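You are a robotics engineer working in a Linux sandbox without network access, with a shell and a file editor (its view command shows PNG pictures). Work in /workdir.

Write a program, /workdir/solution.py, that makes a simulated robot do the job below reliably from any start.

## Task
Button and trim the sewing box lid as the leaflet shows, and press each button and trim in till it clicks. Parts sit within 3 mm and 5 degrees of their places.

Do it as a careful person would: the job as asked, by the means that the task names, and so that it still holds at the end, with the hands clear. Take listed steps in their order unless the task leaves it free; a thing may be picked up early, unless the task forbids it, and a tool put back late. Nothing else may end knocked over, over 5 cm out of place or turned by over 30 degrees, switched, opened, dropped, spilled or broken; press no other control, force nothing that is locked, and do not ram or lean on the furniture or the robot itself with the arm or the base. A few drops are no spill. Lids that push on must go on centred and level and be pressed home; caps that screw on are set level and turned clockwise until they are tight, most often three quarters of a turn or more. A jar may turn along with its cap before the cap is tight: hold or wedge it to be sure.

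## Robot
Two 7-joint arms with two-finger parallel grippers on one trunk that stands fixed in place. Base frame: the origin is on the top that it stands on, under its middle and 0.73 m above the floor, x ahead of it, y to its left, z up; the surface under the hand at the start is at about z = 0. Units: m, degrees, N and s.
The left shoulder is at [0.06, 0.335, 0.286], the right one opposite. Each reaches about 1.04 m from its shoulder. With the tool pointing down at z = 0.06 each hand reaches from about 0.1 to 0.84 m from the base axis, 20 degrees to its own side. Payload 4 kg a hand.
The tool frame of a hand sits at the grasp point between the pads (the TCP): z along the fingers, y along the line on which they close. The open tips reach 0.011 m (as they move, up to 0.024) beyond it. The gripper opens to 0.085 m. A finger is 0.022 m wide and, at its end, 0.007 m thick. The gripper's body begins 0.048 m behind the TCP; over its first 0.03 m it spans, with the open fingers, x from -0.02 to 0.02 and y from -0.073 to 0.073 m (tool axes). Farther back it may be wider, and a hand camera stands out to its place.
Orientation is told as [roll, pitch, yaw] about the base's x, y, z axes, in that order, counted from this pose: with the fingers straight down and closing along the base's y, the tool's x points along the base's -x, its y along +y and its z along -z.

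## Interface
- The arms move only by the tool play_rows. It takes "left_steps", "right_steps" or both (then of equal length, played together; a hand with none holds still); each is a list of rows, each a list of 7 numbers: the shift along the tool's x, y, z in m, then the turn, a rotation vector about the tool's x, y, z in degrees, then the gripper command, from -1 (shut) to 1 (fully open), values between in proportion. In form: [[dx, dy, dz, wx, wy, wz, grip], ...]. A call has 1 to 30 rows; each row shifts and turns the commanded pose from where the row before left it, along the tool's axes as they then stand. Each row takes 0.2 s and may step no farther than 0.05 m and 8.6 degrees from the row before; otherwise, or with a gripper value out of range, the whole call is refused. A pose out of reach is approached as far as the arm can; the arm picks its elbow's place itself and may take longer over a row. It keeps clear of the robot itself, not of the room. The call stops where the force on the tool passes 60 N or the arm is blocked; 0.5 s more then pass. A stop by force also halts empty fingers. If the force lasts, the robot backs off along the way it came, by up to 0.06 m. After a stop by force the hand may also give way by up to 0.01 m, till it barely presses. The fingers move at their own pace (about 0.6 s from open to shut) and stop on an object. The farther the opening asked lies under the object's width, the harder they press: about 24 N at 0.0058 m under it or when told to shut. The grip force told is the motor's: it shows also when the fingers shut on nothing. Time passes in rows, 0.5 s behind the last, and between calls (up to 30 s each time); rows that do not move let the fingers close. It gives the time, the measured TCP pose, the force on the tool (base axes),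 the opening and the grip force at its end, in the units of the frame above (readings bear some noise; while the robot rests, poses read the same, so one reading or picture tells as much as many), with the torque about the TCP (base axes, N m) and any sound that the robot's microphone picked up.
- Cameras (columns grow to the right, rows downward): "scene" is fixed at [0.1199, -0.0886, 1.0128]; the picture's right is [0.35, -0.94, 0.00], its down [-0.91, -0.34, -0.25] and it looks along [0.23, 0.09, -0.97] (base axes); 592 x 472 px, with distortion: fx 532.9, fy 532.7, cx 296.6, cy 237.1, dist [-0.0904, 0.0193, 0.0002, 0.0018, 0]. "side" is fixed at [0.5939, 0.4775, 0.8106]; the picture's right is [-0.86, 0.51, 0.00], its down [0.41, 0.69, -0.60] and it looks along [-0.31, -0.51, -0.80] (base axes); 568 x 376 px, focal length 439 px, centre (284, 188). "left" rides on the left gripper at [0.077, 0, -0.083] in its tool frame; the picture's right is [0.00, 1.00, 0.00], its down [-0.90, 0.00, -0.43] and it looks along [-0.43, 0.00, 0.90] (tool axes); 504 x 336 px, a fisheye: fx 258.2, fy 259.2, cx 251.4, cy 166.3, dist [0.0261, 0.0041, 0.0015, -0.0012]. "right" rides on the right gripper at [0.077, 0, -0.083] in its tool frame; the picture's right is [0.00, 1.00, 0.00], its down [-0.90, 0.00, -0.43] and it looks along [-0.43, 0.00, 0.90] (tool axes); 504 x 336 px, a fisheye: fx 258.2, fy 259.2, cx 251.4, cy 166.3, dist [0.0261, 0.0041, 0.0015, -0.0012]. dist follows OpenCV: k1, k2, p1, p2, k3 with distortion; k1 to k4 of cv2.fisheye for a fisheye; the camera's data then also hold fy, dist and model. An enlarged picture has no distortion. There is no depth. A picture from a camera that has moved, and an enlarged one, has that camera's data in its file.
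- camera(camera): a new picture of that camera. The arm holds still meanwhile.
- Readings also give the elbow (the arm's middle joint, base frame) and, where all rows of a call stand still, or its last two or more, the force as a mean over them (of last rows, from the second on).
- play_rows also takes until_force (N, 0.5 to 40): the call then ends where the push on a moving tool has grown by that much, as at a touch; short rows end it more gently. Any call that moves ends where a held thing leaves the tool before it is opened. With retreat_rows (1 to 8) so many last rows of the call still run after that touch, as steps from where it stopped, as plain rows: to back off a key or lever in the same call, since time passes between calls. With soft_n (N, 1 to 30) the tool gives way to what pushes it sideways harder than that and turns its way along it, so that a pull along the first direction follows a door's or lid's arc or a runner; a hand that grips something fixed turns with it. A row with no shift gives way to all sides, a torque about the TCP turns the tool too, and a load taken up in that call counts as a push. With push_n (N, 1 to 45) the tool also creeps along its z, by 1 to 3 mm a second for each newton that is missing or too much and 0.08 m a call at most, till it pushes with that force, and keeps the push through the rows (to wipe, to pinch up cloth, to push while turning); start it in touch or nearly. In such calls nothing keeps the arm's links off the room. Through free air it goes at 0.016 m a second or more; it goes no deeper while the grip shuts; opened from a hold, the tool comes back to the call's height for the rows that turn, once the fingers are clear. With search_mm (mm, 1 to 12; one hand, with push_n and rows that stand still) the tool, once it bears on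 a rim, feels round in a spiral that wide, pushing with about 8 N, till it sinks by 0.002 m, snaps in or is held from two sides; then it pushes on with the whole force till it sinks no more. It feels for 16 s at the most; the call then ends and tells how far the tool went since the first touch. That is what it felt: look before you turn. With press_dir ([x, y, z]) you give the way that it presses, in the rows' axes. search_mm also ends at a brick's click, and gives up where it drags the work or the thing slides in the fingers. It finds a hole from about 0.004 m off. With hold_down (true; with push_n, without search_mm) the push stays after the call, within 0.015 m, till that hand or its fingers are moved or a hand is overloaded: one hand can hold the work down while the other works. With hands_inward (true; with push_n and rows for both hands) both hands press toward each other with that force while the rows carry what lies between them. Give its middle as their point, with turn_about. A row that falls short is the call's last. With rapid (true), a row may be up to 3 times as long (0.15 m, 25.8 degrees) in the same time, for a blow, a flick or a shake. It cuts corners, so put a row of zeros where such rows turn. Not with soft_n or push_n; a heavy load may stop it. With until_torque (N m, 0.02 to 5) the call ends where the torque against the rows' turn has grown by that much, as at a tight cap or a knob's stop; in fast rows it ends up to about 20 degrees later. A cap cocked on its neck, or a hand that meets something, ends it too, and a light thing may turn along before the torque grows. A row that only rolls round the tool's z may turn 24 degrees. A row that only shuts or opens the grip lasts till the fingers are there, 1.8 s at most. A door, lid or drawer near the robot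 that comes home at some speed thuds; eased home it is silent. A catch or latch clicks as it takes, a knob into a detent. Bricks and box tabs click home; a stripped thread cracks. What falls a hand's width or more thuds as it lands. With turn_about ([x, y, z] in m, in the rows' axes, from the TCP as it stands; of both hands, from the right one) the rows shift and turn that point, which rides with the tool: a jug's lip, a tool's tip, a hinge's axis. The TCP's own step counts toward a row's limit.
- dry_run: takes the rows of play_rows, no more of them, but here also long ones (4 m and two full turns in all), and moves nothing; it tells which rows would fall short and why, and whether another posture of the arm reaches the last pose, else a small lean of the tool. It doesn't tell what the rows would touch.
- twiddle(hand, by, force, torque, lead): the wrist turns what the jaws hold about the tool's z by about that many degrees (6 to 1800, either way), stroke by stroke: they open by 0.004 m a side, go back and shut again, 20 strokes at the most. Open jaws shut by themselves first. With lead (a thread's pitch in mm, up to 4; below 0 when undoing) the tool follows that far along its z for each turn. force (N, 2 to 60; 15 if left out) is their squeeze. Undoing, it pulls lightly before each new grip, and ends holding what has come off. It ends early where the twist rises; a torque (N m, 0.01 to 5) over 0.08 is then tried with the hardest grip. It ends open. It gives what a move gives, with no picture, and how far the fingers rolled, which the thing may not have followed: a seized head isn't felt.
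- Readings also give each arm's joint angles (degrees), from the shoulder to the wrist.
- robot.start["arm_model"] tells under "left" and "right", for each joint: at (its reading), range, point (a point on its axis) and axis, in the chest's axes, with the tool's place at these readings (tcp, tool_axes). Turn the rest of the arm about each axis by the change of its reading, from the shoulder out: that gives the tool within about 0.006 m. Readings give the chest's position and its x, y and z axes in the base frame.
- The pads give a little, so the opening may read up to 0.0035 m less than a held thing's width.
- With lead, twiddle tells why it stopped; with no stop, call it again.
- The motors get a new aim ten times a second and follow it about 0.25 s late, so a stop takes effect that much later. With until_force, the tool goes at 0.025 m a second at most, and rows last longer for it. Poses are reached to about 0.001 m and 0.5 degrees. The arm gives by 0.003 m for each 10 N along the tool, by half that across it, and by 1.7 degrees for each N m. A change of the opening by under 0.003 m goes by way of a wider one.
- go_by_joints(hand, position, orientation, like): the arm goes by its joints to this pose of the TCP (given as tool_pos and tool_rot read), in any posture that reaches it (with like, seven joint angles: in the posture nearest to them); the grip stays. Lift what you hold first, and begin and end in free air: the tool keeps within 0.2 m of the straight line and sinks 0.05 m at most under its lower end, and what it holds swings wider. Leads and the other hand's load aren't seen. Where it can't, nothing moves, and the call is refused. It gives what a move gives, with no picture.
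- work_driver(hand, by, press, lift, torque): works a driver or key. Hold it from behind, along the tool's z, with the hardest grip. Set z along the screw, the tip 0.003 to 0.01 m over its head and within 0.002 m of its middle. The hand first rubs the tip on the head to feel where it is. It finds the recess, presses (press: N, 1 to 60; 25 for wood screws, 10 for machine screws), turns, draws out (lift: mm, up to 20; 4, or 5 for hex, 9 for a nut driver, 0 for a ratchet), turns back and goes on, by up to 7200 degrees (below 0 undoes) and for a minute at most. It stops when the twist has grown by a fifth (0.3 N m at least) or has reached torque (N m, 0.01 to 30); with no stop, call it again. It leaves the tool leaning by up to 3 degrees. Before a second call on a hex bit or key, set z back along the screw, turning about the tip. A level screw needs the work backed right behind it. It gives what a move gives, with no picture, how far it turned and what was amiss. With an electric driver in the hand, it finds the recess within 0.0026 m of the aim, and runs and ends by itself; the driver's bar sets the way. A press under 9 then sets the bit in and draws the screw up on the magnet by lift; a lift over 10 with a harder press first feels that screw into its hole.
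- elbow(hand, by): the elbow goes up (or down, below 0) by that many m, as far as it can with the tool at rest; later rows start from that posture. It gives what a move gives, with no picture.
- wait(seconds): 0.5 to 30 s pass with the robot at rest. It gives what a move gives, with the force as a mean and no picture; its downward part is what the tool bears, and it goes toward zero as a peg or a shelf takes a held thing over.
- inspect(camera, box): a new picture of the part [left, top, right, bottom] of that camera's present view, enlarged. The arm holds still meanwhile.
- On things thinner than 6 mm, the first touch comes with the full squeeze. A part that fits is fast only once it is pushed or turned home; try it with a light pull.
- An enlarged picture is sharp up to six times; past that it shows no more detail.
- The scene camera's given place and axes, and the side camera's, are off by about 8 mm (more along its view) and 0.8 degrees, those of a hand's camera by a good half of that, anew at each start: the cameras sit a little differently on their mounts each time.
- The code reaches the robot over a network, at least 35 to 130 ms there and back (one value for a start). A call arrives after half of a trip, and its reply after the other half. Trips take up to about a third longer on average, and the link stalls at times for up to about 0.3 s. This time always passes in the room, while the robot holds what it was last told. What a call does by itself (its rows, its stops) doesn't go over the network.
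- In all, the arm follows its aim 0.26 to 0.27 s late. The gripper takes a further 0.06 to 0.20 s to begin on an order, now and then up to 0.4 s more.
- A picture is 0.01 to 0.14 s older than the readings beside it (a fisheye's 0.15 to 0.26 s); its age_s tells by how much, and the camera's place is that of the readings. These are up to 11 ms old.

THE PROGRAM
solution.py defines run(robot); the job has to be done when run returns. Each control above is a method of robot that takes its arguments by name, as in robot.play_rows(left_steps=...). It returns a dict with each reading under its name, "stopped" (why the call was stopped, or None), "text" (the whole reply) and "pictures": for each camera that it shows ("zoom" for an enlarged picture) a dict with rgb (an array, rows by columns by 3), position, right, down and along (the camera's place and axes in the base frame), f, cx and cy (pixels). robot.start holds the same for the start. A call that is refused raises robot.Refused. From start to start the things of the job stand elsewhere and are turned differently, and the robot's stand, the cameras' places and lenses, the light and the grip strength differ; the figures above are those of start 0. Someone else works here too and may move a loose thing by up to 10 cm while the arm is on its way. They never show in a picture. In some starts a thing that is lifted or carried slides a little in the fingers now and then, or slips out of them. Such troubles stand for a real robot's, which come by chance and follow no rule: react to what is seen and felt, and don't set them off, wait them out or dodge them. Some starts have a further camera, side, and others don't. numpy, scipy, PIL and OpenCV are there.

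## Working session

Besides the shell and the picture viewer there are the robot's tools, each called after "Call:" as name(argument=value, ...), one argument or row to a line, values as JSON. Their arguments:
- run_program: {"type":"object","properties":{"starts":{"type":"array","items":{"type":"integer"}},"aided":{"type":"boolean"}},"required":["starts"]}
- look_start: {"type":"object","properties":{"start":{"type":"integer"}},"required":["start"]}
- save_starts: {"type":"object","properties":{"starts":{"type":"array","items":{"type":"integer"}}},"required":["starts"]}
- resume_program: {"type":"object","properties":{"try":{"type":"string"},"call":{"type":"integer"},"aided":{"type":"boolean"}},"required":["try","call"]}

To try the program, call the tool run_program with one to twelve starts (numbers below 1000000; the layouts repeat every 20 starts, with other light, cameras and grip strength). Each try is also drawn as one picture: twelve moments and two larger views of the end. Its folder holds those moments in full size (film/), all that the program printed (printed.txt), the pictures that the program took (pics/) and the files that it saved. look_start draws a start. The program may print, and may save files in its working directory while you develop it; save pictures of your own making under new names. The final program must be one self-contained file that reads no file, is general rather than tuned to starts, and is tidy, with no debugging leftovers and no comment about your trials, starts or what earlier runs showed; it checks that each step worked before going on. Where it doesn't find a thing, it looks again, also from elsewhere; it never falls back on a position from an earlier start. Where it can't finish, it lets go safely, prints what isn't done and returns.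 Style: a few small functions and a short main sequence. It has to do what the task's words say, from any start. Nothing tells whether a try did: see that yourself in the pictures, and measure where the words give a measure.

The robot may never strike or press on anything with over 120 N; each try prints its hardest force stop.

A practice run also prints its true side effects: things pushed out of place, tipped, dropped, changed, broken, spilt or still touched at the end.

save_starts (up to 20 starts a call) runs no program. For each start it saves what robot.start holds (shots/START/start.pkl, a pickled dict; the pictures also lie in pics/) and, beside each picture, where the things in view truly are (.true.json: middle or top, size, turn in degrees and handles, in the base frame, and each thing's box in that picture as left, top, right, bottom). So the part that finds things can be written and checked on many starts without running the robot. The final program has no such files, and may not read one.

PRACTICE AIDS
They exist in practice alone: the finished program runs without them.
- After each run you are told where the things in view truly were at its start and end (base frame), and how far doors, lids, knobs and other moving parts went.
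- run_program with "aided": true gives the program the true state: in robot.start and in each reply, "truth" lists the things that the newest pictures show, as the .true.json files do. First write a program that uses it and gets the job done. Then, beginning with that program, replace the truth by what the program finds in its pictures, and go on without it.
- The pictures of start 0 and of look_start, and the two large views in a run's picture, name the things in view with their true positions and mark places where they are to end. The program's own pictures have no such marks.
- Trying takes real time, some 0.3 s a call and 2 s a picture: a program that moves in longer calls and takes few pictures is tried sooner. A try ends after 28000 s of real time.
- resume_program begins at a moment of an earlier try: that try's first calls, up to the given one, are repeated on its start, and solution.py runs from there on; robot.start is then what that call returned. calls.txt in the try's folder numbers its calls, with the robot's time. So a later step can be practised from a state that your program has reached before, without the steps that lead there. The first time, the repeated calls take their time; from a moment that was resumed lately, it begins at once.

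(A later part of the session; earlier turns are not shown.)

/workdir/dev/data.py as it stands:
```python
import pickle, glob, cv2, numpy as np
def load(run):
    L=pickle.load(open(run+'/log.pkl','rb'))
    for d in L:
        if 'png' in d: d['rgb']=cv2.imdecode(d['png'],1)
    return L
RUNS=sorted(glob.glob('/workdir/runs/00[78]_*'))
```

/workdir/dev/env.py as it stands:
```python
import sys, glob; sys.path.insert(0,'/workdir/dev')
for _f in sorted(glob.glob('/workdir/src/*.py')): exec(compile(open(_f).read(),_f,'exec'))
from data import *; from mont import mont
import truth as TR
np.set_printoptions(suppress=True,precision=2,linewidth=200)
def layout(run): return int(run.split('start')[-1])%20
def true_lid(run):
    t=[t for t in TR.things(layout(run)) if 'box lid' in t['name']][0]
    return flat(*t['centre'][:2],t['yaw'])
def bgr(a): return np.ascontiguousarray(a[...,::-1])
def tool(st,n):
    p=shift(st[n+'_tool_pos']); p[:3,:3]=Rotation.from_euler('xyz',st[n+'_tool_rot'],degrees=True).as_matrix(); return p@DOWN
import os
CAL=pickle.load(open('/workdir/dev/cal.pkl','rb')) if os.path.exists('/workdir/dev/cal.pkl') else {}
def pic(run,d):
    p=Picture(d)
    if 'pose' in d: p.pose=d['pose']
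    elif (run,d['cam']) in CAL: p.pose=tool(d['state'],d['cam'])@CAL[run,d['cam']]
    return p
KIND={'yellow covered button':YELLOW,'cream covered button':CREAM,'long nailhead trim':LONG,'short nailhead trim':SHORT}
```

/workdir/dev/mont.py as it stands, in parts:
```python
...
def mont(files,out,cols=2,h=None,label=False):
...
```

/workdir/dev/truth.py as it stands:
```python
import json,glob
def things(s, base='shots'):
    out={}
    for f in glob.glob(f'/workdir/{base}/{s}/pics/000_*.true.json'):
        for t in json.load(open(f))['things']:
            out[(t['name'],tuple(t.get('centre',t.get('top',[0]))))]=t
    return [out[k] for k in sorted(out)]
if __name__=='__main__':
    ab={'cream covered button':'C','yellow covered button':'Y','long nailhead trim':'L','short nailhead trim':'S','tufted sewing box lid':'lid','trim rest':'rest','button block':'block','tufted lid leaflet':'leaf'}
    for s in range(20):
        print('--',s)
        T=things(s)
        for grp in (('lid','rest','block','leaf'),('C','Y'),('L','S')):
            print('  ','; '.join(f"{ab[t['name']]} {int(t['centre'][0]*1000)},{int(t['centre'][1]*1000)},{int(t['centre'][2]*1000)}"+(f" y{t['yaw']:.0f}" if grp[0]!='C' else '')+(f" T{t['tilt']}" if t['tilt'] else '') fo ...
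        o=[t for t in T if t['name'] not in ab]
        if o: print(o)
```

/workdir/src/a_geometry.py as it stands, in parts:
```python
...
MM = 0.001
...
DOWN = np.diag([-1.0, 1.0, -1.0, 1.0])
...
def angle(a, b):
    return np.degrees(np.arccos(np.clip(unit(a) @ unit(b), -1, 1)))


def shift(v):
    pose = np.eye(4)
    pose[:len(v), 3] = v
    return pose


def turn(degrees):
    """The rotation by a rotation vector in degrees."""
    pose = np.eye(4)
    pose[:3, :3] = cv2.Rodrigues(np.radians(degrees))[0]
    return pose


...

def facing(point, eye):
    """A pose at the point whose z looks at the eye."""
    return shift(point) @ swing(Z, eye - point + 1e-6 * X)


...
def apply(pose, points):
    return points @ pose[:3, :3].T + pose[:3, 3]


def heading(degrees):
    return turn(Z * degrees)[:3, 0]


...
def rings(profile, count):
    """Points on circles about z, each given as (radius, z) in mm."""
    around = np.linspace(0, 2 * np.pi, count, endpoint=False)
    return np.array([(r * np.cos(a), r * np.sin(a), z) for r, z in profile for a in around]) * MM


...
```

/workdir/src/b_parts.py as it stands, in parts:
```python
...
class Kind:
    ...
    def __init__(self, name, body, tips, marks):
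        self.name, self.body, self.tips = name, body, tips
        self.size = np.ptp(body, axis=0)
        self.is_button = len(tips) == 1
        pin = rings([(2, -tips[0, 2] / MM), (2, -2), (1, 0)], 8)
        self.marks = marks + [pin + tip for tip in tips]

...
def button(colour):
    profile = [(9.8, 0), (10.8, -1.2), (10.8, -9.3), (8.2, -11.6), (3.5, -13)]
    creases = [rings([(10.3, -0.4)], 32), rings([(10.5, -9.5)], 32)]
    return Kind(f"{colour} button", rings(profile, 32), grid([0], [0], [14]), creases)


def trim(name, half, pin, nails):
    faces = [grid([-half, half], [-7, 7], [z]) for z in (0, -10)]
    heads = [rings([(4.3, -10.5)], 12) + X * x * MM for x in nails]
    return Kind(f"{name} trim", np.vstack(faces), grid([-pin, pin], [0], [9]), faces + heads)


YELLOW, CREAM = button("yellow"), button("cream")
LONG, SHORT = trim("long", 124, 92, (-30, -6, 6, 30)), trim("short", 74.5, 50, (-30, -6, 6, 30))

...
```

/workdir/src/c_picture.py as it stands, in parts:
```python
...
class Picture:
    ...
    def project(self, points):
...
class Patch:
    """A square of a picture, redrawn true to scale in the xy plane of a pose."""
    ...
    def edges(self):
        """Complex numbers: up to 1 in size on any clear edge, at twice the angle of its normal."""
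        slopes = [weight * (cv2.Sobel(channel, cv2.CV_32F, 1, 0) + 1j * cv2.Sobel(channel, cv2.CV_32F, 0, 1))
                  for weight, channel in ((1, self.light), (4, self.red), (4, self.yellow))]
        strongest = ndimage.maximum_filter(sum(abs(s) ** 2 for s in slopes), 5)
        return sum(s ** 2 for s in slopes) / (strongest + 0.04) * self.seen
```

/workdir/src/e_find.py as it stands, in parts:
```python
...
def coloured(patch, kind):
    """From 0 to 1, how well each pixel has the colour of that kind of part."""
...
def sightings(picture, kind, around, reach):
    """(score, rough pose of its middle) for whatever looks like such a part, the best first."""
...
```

```bash
cd /workdir
cat >> src/e_find.py <<'E'
class Outline:
    """The edges in one picture, to be matched with a part's outline."""

    def __init__(self, picture, kind, middle):
        self.kind = kind
        self.patch = Patch(picture, facing(middle, picture.eye), kind.size[0] / 2 + 35 * MM,
                           0.3 * MM if kind.is_button else 0.45 * MM)
        self.edges, self.colour = self.patch.edges(), coloured(self.patch, kind)

    def trace(self, corners):
        """Points round a convex shape's silhouette, their pixels and their outward normals."""
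        corners = corners[cv2.convexHull(np.float32(self.patch.pixels(corners)), returnPoints=False)[:, 0]]
        following = np.roll(corners, -1, 0)
        sides = (self.patch.pixels(following) - self.patch.pixels(corners)) @ [1, 1j]
        counts = np.r_[0, np.cumsum((abs(sides) * self.patch.step / (2 * MM)) ** 0.7)]
        side, share = np.divmod(np.interp(np.arange(0.5, counts[-1]), counts, range(len(counts))), 1)
        side = side.astype(int)
        points = corners[side] + (following - corners)[side] * share[:, None]
        return points, self.patch.pixels(points) @ [1, 1j], -1j * sides[side] / abs(sides[side])

    def visible(self, pose):
        """The traces of the body and of the marks that it does not hide."""
        traces = [self.trace(apply(pose, self.kind.body))]
        _, rim, outward = traces[0]
        from_below = (self.patch.eye - pose[:3, 3]) @ pose[:3, 2] > 0
        for mark in self.kind.marks:
            trace = self.trace(apply(pose, mark))
            outside = ((trace[1][:, None] - rim) / outward).real.max(1)
            shown = (abs(outside) if from_below == (mark[:, 2].max() > -MM) else outside) > 2
            traces.append([part[shown] for part in trace])
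        return *map(np.concatenate, zip(*traces)), len(rim)

    def match(self, pose, reach):
        """For each outline point: how a twist moves it, how far off its edge is and how clear that is."""
        def read(image, pixels):
            return ndimage.map_coordinates(image, [pixels.imag, pixels.real], order=1)

        points, pixels, normals, rim = self.visible(pose)
        offsets = np.linspace(-2, 2, 25) * reach
        probes = pixels[:, None] + normals[:, None] * offsets / self.patch.step
        clear = (read(self.edges, probes) / normals[:, None] ** 2).real * np.exp(-(offsets / reach) ** 2 / 2)
        clear[:rim] *= 0.3 + 0.7 * read(self.colour, (probes - 3 * normals[:, None])[:rim])
        across = np.c_[normals.real, normals.imag] @ self.patch.pose[:3, :2].T
        moves = np.c_[across, np.cross(points - self.kind.middle(pose), across)]
        return moves, offsets[clear.argmax(1)], clear.max(1).clip(0)


def refine(outlines, pose, reaches):
    """Draws the pose to the edges near its outlines; returns the share of them found, and the pose."""
    for reach in np.array(reaches) * MM:
        moves, offsets, clear = map(np.concatenate, zip(*(outline.match(pose, reach) for outline in outlines)))
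        twist = np.zeros(6)
        for _ in range(3):
            weighted = moves.T * clear / (1 + ((offsets - moves @ twist) * 2 / reach) ** 2)
            twist = np.linalg.solve(weighted @ moves + np.diag([0.1] * 3 + [1e-5] * 3), weighted @ offsets)
        middle = outlines[0].kind.middle(pose)
        pose = shift(middle + twist[:3]) @ turn(np.degrees(twist[3:])) @ shift(-middle) @ pose
    return clear.mean(), pose


def fit_part(pictures, kind, sighting):
    """The best match and its pose, of all ways to lie along the first picture's line of sight."""
    eye, middle = pictures[0].eye, sighting[:3, 3]
    outlines = [Outline(picture, kind, middle) for picture in pictures]
    leans = [0 * X, 180 * X]
    leans += [heading(a) * b for a in range(0, 360, 60) for b in (60, 115)] if kind.is_button else [90 * X, -90 * X]
    fits = [(0, shift((eye - middle) * (z - middle[2]) / (eye - middle)[2]) @ sighting @ turn(lean)
             @ shift(Z * kind.size[2] / 2)) for z in np.arange(7, 50, 8) * MM for lean in leans]
    for reaches, kept in (((4, 3, 2), 10), ((2, 1.5, 1, 1, 0.7), 3), ((0.7, 0.5, 0.5, 0.5, 0.4), 1)):
        fits = sorted((refine(outlines, pose, reaches) for _, pose in fits), key=lambda fit: -fit[0])[:kept]
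    return fits[0]


E
cat > dev/t_fit.py <<'E'
exec(open('dev/env.py').read())
import time
def draw(p,kind,pose,size=160):
    o=Outline(p,kind,kind.middle(pose)); P=o.patch
    im=cv2.remap(p.rgb,np.float32(p.project(P.points)),None,cv2.INTER_LINEAR).astype(float); im=bgr(np.clip(im*110/im[P.seen].mean(),0,255).astype(np.uint8))
    k=2 if kind.is_button else 1; im=cv2.resize(im,None,fx=k,fy=k)
    for q in o.visible(pose)[1]: cv2.circle(im,(int((q.real+.5)*k),int((q.imag+.5)*k)),1,(0,255,0),-1)
    c=int(22*MM/P.step*k); return im[c:-c,c:-c]
if __name__=='__main__':
  which=sys.argv[1]; ims=[]; E=[]
  for r in RUNS:
    L=load(r); G={}
    for d in L:
        if d['tag'] and d['tag'][0] in (('wide','btn') if which=='b' else ('trim',)): G.setdefault(tuple(d['tag'][1]['centre']),[]).append(d)
    for g in G.values():
        t=g[0]['tag'][1]; kind=KIND[t['name']]; c=np.array(t['centre']); P=[pic(r,d) for d in g]; t0=time.time()
        S=sightings(P[0],kind,np.array([*c[:2],.02]),0.1); s=min(S,key=lambda s:norm(s[1][:2,3]-c[:2]))
        V=P[1:] if which=='b' else P
        sc,pose=fit_part(V,kind,s[1]); cen=apply(pose,Z*(.5 if kind.is_button else -.5)*MM); tilt=angle(pose[:3,2],-Z)
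        e=(cen-c)*1000; E.append([*e,tilt-t['tilt'],sc,s[0],time.time()-t0])
        if abs(e).max()>1.5 or abs(tilt-t['tilt'])>4 or sc<0.45:
            print(r[-7:],kind.name,c*1000,f'sight {s[0]:.2f} fit {sc:.2f}',e,f'tilt {tilt:.0f}/{t["tilt"]}'); ims+=[draw(p,kind,pose) for p in (V+V)[:4 if which=='b' else 3]]
  E=np.array(E); print(len(E),np.percentile(E,[0,10,50,90,100],axis=0),sep='\n')
  if ims: mont(ims[:48],'dev/a.png' if which=='b' else 'dev/b.png',8 if which=='b' else 6,200 if which=='b' else 300)
E
python3 dev/t_fit.py b > /tmp/b.txt & python3 dev/t_fit.py t; wait; cat /tmp/b.txt
```

```text
_start0 long trim [ 483. -121.   10.] sight 0.79 fit 0.42 [-0.09 -0.98  9.08] tilt 179/0
_start0 short trim [ 451. -382.   14.] sight 0.68 fit 0.49 [-2.66 -0.15  7.94] tilt 175/5
_start0 short trim [ 375. -294.   17.] sight 0.79 fit 0.49 [0.05 0.5  7.04] tilt 179/0
_start1 short trim [ 350. -385.   17.] sight 0.95 fit 0.52 [ 0.03 -0.23  7.54] tilt 178/0
_start5 short trim [ 360. -465.   17.] sight 0.81 fit 0.52 [-0.37  0.36  7.92] tilt 177/0
_start7 short trim [ 385. -369.   17.] sight 0.83 fit 0.53 [ 0.21 -0.16  7.67] tilt 179/0
start23 short trim [ 436. -471.   14.] sight 0.86 fit 0.52 [0.3  0.35 8.4 ] tilt 175/5
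start23 short trim [ 366. -385.   17.] sight 0.87 fit 0.48 [ 0.38 -0.24  7.66] tilt 179/0
start28 long trim [ 490. -170.   10.] sight 0.34 fit 0.32 [-0.01  1.33  8.58] tilt 177/0
start28 short trim [ 358. -418.   17.] sight 0.55 fit 0.45 [-1.42  0.31  8.5 ] tilt 174/0
start29 short trim [ 286. -477.   14.] sight 0.68 fit 0.46 [-0.24 -0.11  9.46] tilt 174/5
start29 short trim [ 355. -386.   17.] sight 0.77 fit 0.46 [ 0.37 -0.37  8.38] tilt 177/0
start30 short trim [ 265. -482.   13.] sight 0.85 fit 0.46 [-1.14 -0.04  8.29] tilt 175/4
start30 short trim [ 356. -385.   17.] sight 0.79 fit 0.50 [ 0.   -0.15  7.55] tilt 179/0
start32 short trim [ 238. -486.   13.] sight 0.68 fit 0.49 [-0.69  0.13  8.8 ] tilt 175/4
start32 short trim [ 333. -390.   17.] sight 0.75 fit 0.46 [-0.05  0.55  8.33] tilt 177/0
start33 short trim [ 381. -369.   17.] sight 0.72 fit 0.48 [0.59 0.15 8.38] tilt 178/0
start34 short trim [ 358. -415.   10.] sight 0.86 fit 0.56 [ 0.59  0.37 -1.54] tilt 178/180
start34 short trim [ 372. -282.   17.] sight 0.82 fit 0.50 [-0.24 -0.53  7.14] tilt 179/0
start36 short trim [ 381. -277.   17.] sight 0.80 fit 0.48 [0.45 0.02 7.94] tilt 180/0
start38 short trim [ 356. -465.   17.] sight 0.71 fit 0.49 [-1.07  0.26  7.68] tilt 178/0
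start39 short trim [ 344. -463.   17.] sight 0.75 fit 0.46 [0.42 0.21 7.86] tilt 179/0
24
[[ -2.66  -0.98  -1.54  -2.47   0.32   0.34   0.72]
 [ -1.12  -0.33   1.5   49.82   0.45   0.68   0.72]
 [ -0.     0.09   7.93 177.15   0.49   0.79   0.77]
 [  0.49   0.51   8.74 179.42   0.53   0.86   0.89]
 [  0.59   1.33   9.46 179.79   0.56   0.95   1.07]]
_start0 cream button [202. 174.  14.] sight 0.89 fit 0.73 [ -0.74   0.48 -12.04] tilt 2/180
_start7 yellow button [373. 192.  14.] sight 0.82 fit 0.55 [-0.17  0.98  0.16] tilt 130/134
start23 yellow button [502.  45.  14.] sight 0.89 fit 0.74 [ -0.3    0.05 -11.85] tilt 2/180
start28 cream button [346. 183.  14.] sight 0.97 fit 0.71 [ -0.41  -0.51 -11.71] tilt 2/180
start32 yellow button [299. -31.  14.] sight 0.88 fit 0.68 [  0.07   0.13 -11.78] tilt 3/180
76
[[  -0.83   -0.72  -12.04 -177.98    0.55    0.64    0.94]
 [  -0.5    -0.38   -1.09   -1.37    0.67    0.83    0.96]
 [   0.01    0.04   -0.67    1.65    0.73    0.92    1.  ]
 [   0.62    0.54   -0.36    2.6     0.77    0.95    1.08]
 [   1.02    0.98    0.48    3.1     0.78    0.97    1.14]]
```

```bash
cd /workdir; python3 - <<'E'
__name__='x'
exec(open('dev/t_fit.py').read())
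ims=[]
def edgeim(p,kind,pose):
    o=Outline(p,kind,kind.middle(pose)); e=o.edges; k=2 if kind.is_button else 1
    im=cv2.cvtColor(np.dstack([(np.angle(e)%(2*np.pi))/np.pi*90,np.full(e.shape,200),abs(e)*255]).astype(np.uint8),cv2.COLOR_HSV2BGR); im=cv2.resize(im,None,fx=k,fy=k)
    c=int(22*MM/o.patch.step*k); return im[c:-c,c:-c]
for i,tag in ((0,'btn'),(8,'btn'),(2,'trim'),(10,'trim')):
    r=RUNS[i]; g=[d for d in load(r) if d['tag'] and d['tag'][0]==tag][:3]; t=g[0]['tag'][1]; kind=KIND[t['name']]; P=[pic(r,d) for d in g]
    pose=shift(t['centre'])@turn(Z*(t['yaw']+90))@DOWN@turn(X*t['tilt'])
    sc,pose=refine([Outline(p,kind,kind.middle(pose)) for p in P],pose,(2,1,1,.5,.5,.4)); print(sc,pose[:3,3]*1000,t['centre'])
    for p in P[:2]: ims+=[draw(p,kind,pose),edgeim(p,kind,pose)]
mont(ims,'dev/a.png',4,390)
E
```

```text
0.6604919179233804 [201.6  174.26  13.25] [0.202, 0.174, 0.014]
0.6139277261500181 [299.38 -30.58  12.94] [0.299, -0.031, 0.014]
0.3844061336481252 [ 359.97 -464.11   15.48] [0.36, -0.465, 0.017]
0.5547766360211782 [ 358.57 -414.66    9.09] [0.358, -0.415, 0.01]
```

View /workdir/dev/a.png

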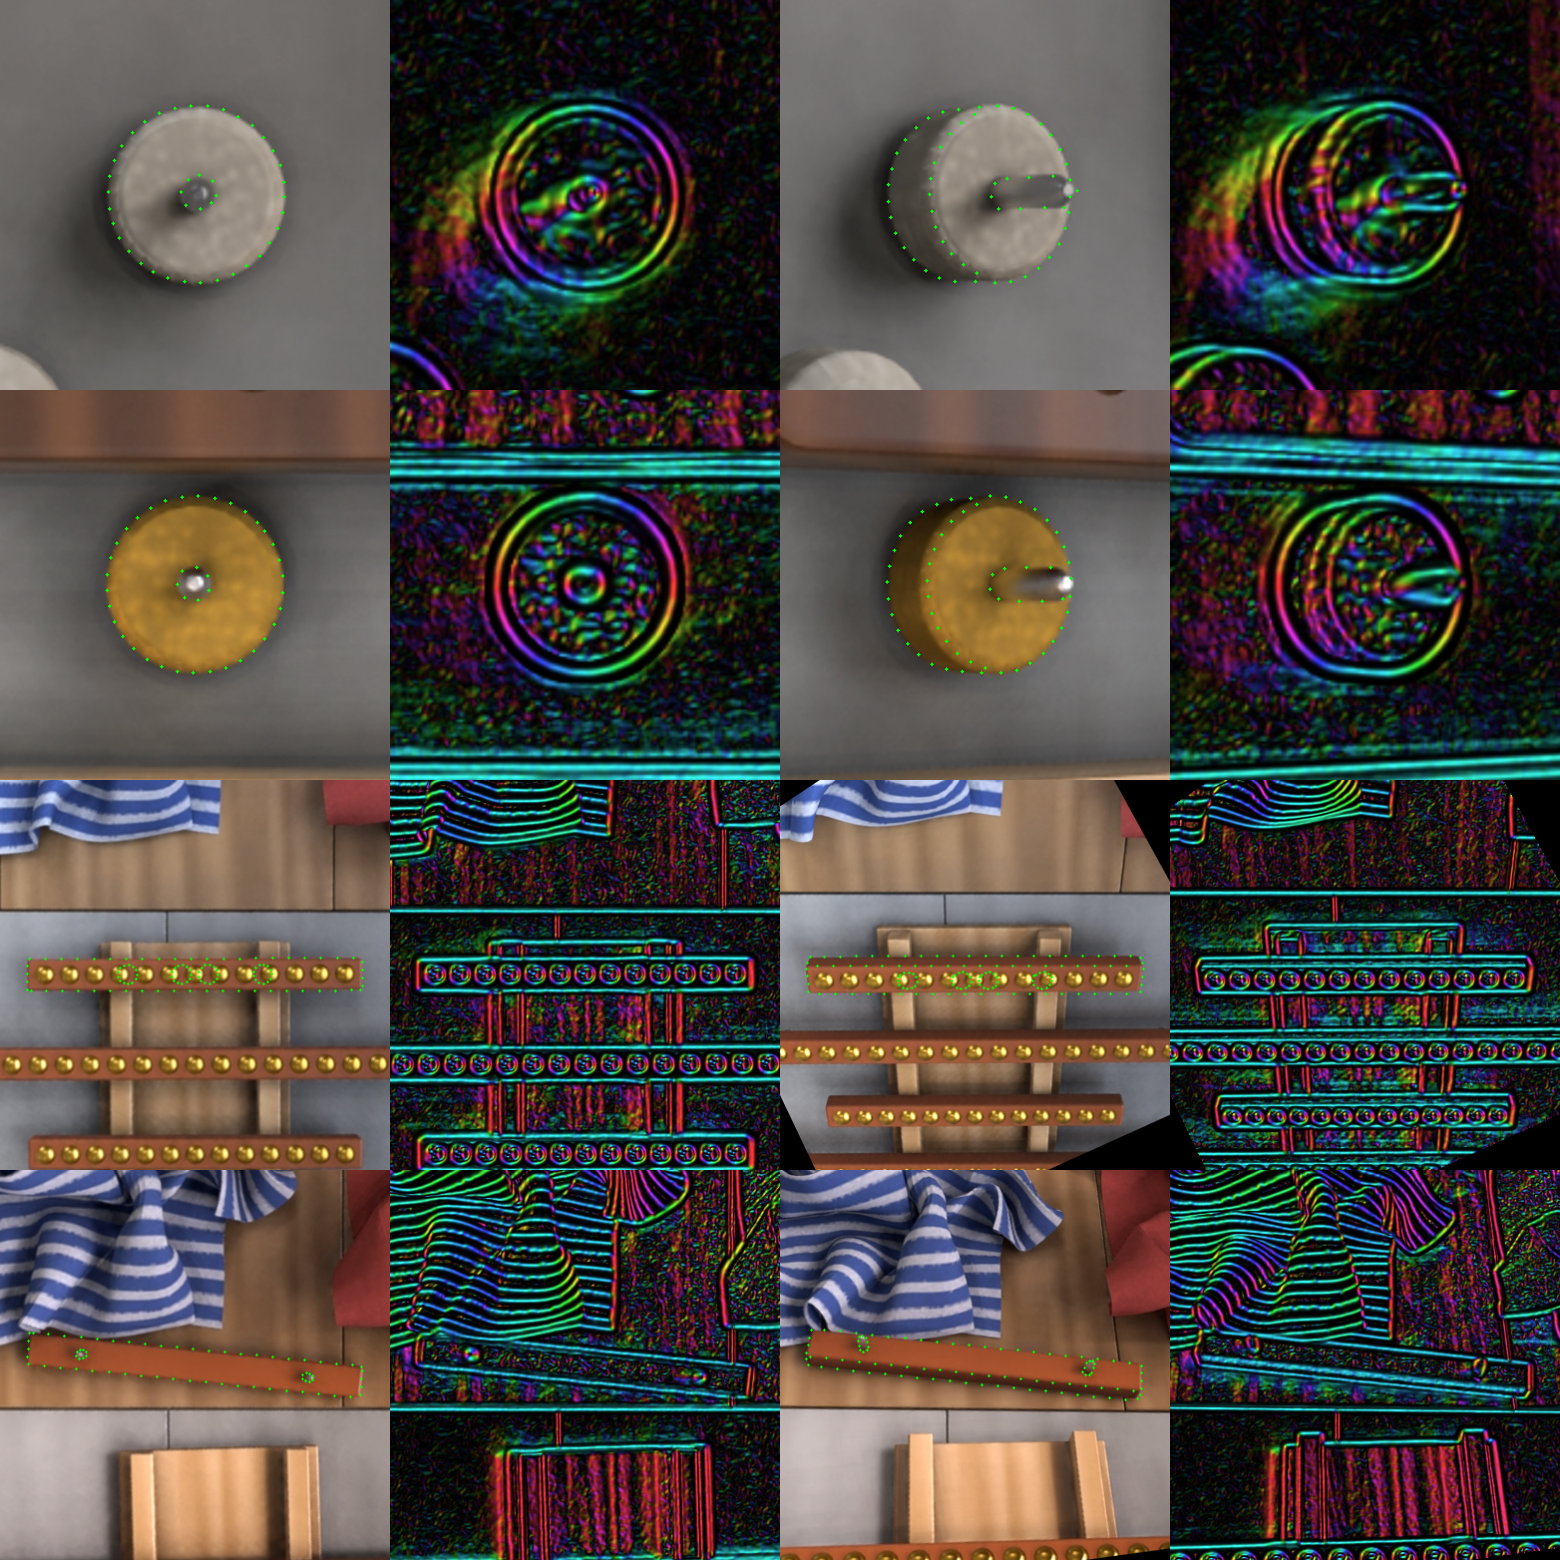

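```bash
cd /workdir; python3 - <<'E'
exec(open('dev/env.py').read())
for i in (0,5,2,3):
    r=RUNS[i]; d=[d for d in load(r) if d['tag'] and d['tag'][0]=='trim'][0]; t=d['tag'][1]; kind=KIND[t['name']]
    P=Patch(pic(r,d),shift(np.array(t['centre'])+Z*.0095)@turn(Z*(t['yaw']+90*(kind is SHORT))),.135,.25*MM)
    m=P.middle; prof=(P.yellow-P.red)[m-4:m+5].mean(0)>0.12; prof=ndimage.binary_closing(prof,np.ones(5)); lab,n=ndimage.label(prof)
    c=np.array([[(s[0].start+s[0].stop-1)/8-m/4,(s[0].stop-s[0].start)/4] for s in ndimage.find_objects(lab)]); c=c[c[:,1]>3]
    e=np.where((P.red+P.yellow/2)[m-8:m+9].mean(0)>0.3)[0]; print(kind.name,len(c),np.polyfit(range(len(c)),c[:,0],1),np.median(c[:,1]),'ends',(e[[0,-1]]-m)/4)
    w=np.where((P.red+P.yellow/2)[m-60:m+61,m+220:m+280].mean(1)>0.3)[0]; print('  width',np.ptp(w)/4)
E
```

```text
long trim 21 [  11.58 -115.56] 9.0 ends [-123.   123.5]
  width 14.0
long trim 21 [  11.59 -115.5 ] 8.75 ends [-122.5  123.5]
  width 14.0
short trim 13 [ 11.07 -66.52] 9.0 ends [-74.25  73.5 ]
  width 14.0
short trim 13 [ 11.08 -66.1 ] 8.75 ends [-73.75  74.25]
  width 13.75
```

```bash
cd /workdir; python3 - <<'E'
s=open('src/b_parts.py').read()
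s=s.replace('def trim(name, half, pin, nails):','def trim(name, half, pin, pitch):').replace('heads = [rings([(4.3, -10.5)], 12) + X * x * MM for x in nails]','heads = [rings([(4.3, -10.2)], 12) + X * i * pitch * MM for i in (-5, 0, 5)]')
s=s.replace('LONG, SHORT = trim("long", 124, 92, (-30, -6, 6, 30)), trim("short", 74.5, 50, (-30, -6, 6, 30))','LONG, SHORT = trim("long", 123, 92, 11.58), trim("short", 73.8, 50, 11.08)')
s=s.replace('rings([(10.3, -0.4)], 32)','rings([(10.7, -1)], 32)').replace('rings([(10.5, -9.5)], 32)','rings([(10.6, -9.3)], 32)').replace("rings([(2, -tips[0, 2] / MM), (2, -2), (1, 0)], 8)","rings([(1.9, -tips[0, 2] / MM), (1.9, -2), (1, 0)], 8)")
open('src/b_parts.py','w').write(s)
s=open('src/e_find.py').read()
s=s.replace("(mark[:, 2].max() > -MM)","(mark[0, 2] > -5 * MM)")
s=s.replace("    return clear.mean(), pose","    sunk = max(0, -2 * MM - apply(pose, outlines[0].kind.tips)[:, 2].min())\n    return (clear - BASE).sum() / len(outlines) / (outlines[0].kind.size[:2].sum() / MM) - SINK*sunk, pose")
s+="BASE=0.3\nSINK=0\n"
open('src/e_find.py','w').write(s)
s=open('src/c_picture.py').read()
s=s.replace("for s in slopes), 5)","for s in slopes), MF)").replace("strongest + 0.04","strongest + EPS")+"MF=9\nEPS=0.08\n"
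open('src/c_picture.py','w').write(s)
E
cat > dev/t_marg.py <<'E'
exec(open('dev/env.py').read())
C=[]
for r in RUNS:
    L=load(r); G={}
    for d in L:
        if d['tag'] and d['tag'][0] in ('btn','trim'): G.setdefault(tuple(d['tag'][1]['centre']),[]).append(d)
    for g in G.values():
        t=g[0]['tag'][1]
        if t['tilt']<20 or t['tilt']>170: C.append((r,t,[pic(r,d) for d in g[:3]]))
for MF,EPS in ((5,.04),(7,.04),(7,.1),(9,.04),(9,.1),(9,.3),(11,.1)):
  O=[]
  for r,t,P in C:
    kind=KIND[t['name']]; pose=shift(t['centre'])@turn(Z*(t['yaw']+90*(kind is SHORT)))@DOWN@turn(X*180*(t['tilt']>90))
    o=[Outline(p,kind,kind.middle(pose)) for p in P]; R=(4,3,2,1,1,.5,.5,.4)
    _,a=refine(o,pose,R); _,b=refine(o,a@shift(-Z*.0105)@turn(X*180),R[2:]); O.append((kind,t,o,a,b))
  for BASE in (0.1,0.2,0.3):
    M={}
    for kind,t,o,a,b in O: M.setdefault((kind.is_button,t['tilt']>90),[]).append(refine(o,a,[.4])[0]-refine(o,b,[.4])[0])
    print(MF,EPS,BASE,*[f"{'B' if k[0] else 'T'}{'dn' if k[1] else 'up'} {min(v):.3f}/{np.median(v):.3f}" for k,v in sorted(M.items())],end=' ')
    if BASE==.1: print('tilt err',*[np.percentile([abs(angle(a[:3,2],-Z)-t['tilt']) for kind,t,o,a,b in O if kind.is_button==q],[50,100]) for q in (0,1)],end='')
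    print()
E
python3 dev/t_marg.py
```

```text
5 0.04 0.1 Tup 0.061/0.104 Tdn 0.018/0.024 Bup -0.021/0.004 Bdn 0.075/0.081 tilt err [1.5  5.98] [1.67 3.6 ]
5 0.04 0.2 Tup 0.053/0.092 Tdn 0.031/0.036 Bup 0.001/0.025 Bdn 0.054/0.062 
5 0.04 0.3 Tup 0.045/0.079 Tdn 0.044/0.048 Bup 0.022/0.044 Bdn 0.033/0.043 
7 0.04 0.1 Tup 0.051/0.093 Tdn 0.022/0.026 Bup -0.010/0.005 Bdn 0.070/0.074 tilt err [1.46 5.97] [1.74 3.94]
7 0.04 0.2 Tup 0.043/0.080 Tdn 0.035/0.039 Bup 0.013/0.026 Bdn 0.048/0.055 
7 0.04 0.3 Tup 0.034/0.067 Tdn 0.048/0.051 Bup 0.033/0.047 Bdn 0.027/0.036 
7 0.1 0.1 Tup 0.051/0.093 Tdn 0.024/0.028 Bup -0.005/0.010 Bdn 0.067/0.076 tilt err [1.46 5.96] [1.77 3.5 ]
7 0.1 0.2 Tup 0.043/0.080 Tdn 0.037/0.041 Bup 0.018/0.030 Bdn 0.047/0.055 
7 0.1 0.3 Tup 0.034/0.067 Tdn 0.050/0.053 Bup 0.038/0.050 Bdn 0.027/0.035 
9 0.04 0.1 Tup 0.041/0.078 Tdn 0.025/0.026 Bup -0.014/0.008 Bdn 0.063/0.065 tilt err [1.46 5.68] [1.73 3.46]
9 0.04 0.2 Tup 0.028/0.066 Tdn 0.038/0.039 Bup 0.006/0.028 Bdn 0.044/0.044 
9 0.04 0.3 Tup 0.015/0.053 Tdn 0.051/0.052 Bup 0.027/0.048 Bdn 0.023/0.024 
9 0.1 0.1 Tup 0.041/0.079 Tdn 0.027/0.027 Bup -0.001/0.011 Bdn 0.058/0.066 tilt err [1.57 5.86] [1.8  3.46]
9 0.1 0.2 Tup 0.028/0.066 Tdn 0.040/0.040 Bup 0.020/0.032 Bdn 0.039/0.046 
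9 0.1 0.3 Tup 0.015/0.053 Tdn 0.052/0.053 Bup 0.041/0.052 Bdn 0.018/0.027 
9 0.3 0.1 Tup 0.042/0.079 Tdn 0.028/0.029 Bup 0.001/0.016 Bdn 0.053/0.065 tilt err [1.47 5.68] [1.76 2.84]
9 0.3 0.2 Tup 0.029/0.066 Tdn 0.041/0.042 Bup 0.022/0.035 Bdn 0.034/0.044 
9 0.3 0.3 Tup 0.016/0.053 Tdn 0.054/0.054 Bup 0.044/0.056 Bdn 0.013/0.025 
11 0.1 0.1 Tup 0.032/0.070 Tdn 0.027/0.030 Bup -0.003/0.013 Bdn 0.059/0.060 tilt err [1.65 4.61] [1.69 3.42]
11 0.1 0.2 Tup 0.019/0.057 Tdn 0.040/0.043 Bup 0.018/0.032 Bdn 0.038/0.041 
11 0.1 0.3 Tup 0.006/0.045 Tdn 0.053/0.056 Bup 0.040/0.052 Bdn 0.017/0.022 
```

```bash
cd /workdir; python3 - <<'E'
s=open('src/e_find.py').read()
s=s.replace("BASE=0.3\nSINK=0\n","")
a=s.index("def refine"); b=s.index("def fit_part")
s=s[:a]+'''def refine(outlines, pose, reaches):
    """Draws the pose to the edges near its outlines; returns how well they match, and the pose."""
    kind = outlines[0].kind
    for reach in np.array(reaches) * MM:
        moves, offsets, clear = map(np.concatenate, zip(*(outline.match(pose, reach) for outline in outlines)))
        twist = np.zeros(6)
        for _ in range(3):
            weighted = moves.T * clear / (1 + ((offsets - moves @ twist) * 2 / reach) ** 2)
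            twist = np.linalg.solve(weighted @ moves + np.diag([0.1] * 3 + [1e-5] * 3), weighted @ offsets)
        pose = shift(twist[:3]) @ about(kind.middle(pose), turn(np.degrees(twist[3:]))) @ pose
    pierces_table = apply(pose, kind.tips)[:, 2].min() < -5 * MM
    return (clear - 0.25).sum() * MM / kind.size[:2].sum() / len(outlines) - 0.05 * pierces_table, pose


'''+s[b:]
open('src/e_find.py','w').write(s)
s=open('src/c_picture.py').read()
s=s.replace("MF=9\nEPS=0.08\n","").replace("for s in slopes), MF)","for s in slopes), 7)").replace("strongest + EPS","strongest + 0.1")
open('src/c_picture.py','w').write(s)
s=open('src/a_geometry.py').read()
s=s.replace('''def facing(point''','''def about(point, rotation):
    return shift(point) @ rotation @ shift(-point)


def facing(point''')
open('src/a_geometry.py','w').write(s)
s=open('dev/t_fit.py').read()
s=s.replace("V=P[1:] if","V=P[1:4] if").replace("sc<0.45","sc<0.22")
open('dev/t_fit.py','w').write(s)
E
python3 dev/t_fit.py b > /tmp/b.txt & python3 dev/t_fit.py t; wait; cat /tmp/b.txt
```

```text
_start0 long trim [ 483. -121.   10.] sight 0.82 fit 0.10 [-0.06 -0.42  0.72] tilt 1/0
_start0 short trim [ 451. -382.   14.] sight 0.70 fit 0.08 [-6.71 -0.37  8.68] tilt 176/5
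_start0 short trim [ 375. -294.   17.] sight 0.82 fit 0.20 [-0.14  0.72 -1.64] tilt 2/0
_start1 short trim [ 406. -510.   10.] sight 0.89 fit 0.13 [-0.55  0.57 -0.78] tilt 178/180
_start1 short trim [ 350. -385.   17.] sight 0.98 fit 0.21 [-0.01 -0.72 -1.06] tilt 3/0
start23 short trim [ 436. -471.   14.] sight 0.89 fit 0.20 [-0.01  0.68 -0.42] tilt 5/5
start23 short trim [ 366. -385.   17.] sight 0.90 fit 0.19 [ 0.03 -0.1  -1.09] tilt 1/0
start28 long trim [ 490. -170.   10.] sight 0.34 fit 0.01 [0.04 0.6  8.47] tilt 176/0
start28 short trim [ 358. -418.   17.] sight 0.57 fit 0.17 [-0.03  1.12 -0.49] tilt 6/0
start29 short trim [ 286. -477.   14.] sight 0.70 fit 0.22 [-0.03  0.2   0.26] tilt 6/5
start29 short trim [ 355. -386.   17.] sight 0.80 fit 0.21 [-0.29 -0.72 -0.73] tilt 3/0
start30 short trim [ 265. -482.   13.] sight 0.87 fit 0.13 [ 0.12  0.08 -0.33] tilt 4/4
start30 short trim [ 356. -385.   17.] sight 0.80 fit 0.17 [-0.42 -0.36 -1.29] tilt 1/0
start32 short trim [ 238. -486.   13.] sight 0.70 fit 0.21 [-0.25  0.69 -0.28] tilt 5/4
start32 short trim [ 333. -390.   17.] sight 0.77 fit 0.18 [ 0.26  0.24 -0.67] tilt 2/0
start33 short trim [ 381. -369.   17.] sight 0.75 fit 0.19 [-0.18  0.25 -0.65] tilt 1/0
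start34 short trim [ 358. -415.   10.] sight 0.88 fit 0.14 [ 0.22  0.32 -1.51] tilt 177/180
start34 short trim [ 372. -282.   17.] sight 0.84 fit 0.20 [-0.12 -0.26 -1.58] tilt 2/0
start36 short trim [ 419. -409.   10.] sight 0.87 fit 0.12 [ 0.11  0.14 -1.09] tilt 179/180
start36 short trim [ 381. -277.   17.] sight 0.82 fit 0.21 [ 0.16  0.2  -0.89] tilt 1/0
start38 short trim [ 356. -465.   17.] sight 0.73 fit 0.21 [ 0.02  0.45 -1.49] tilt 2/0
start39 short trim [ 344. -463.   17.] sight 0.77 fit 0.17 [ 0.12  0.34 -1.15] tilt 2/0
24
[[ -6.71  -0.72  -1.64  -2.78   0.01   0.34   0.79]
 [ -0.38  -0.41  -1.51  -0.54   0.11   0.7    0.8 ]
 [ -0.02   0.22  -0.83   1.4    0.19   0.82   0.84]
 [  0.2    0.71   0.58   5.19   0.22   0.89   0.89]
 [  0.44   1.12   8.68 176.32   0.23   0.98   1.15]]
76
[[-0.85 -0.85 -1.3  -3.07  0.25  0.64  0.69]
 [-0.44 -0.31 -0.97 -0.4   0.39  0.83  0.72]
 [ 0.03  0.04 -0.63  1.67  0.47  0.92  0.8 ]
 [ 0.58  0.59 -0.26  2.53  0.51  0.95  0.89]
 [ 0.9   0.98  0.46  3.41  0.53  0.97  0.94]]
```

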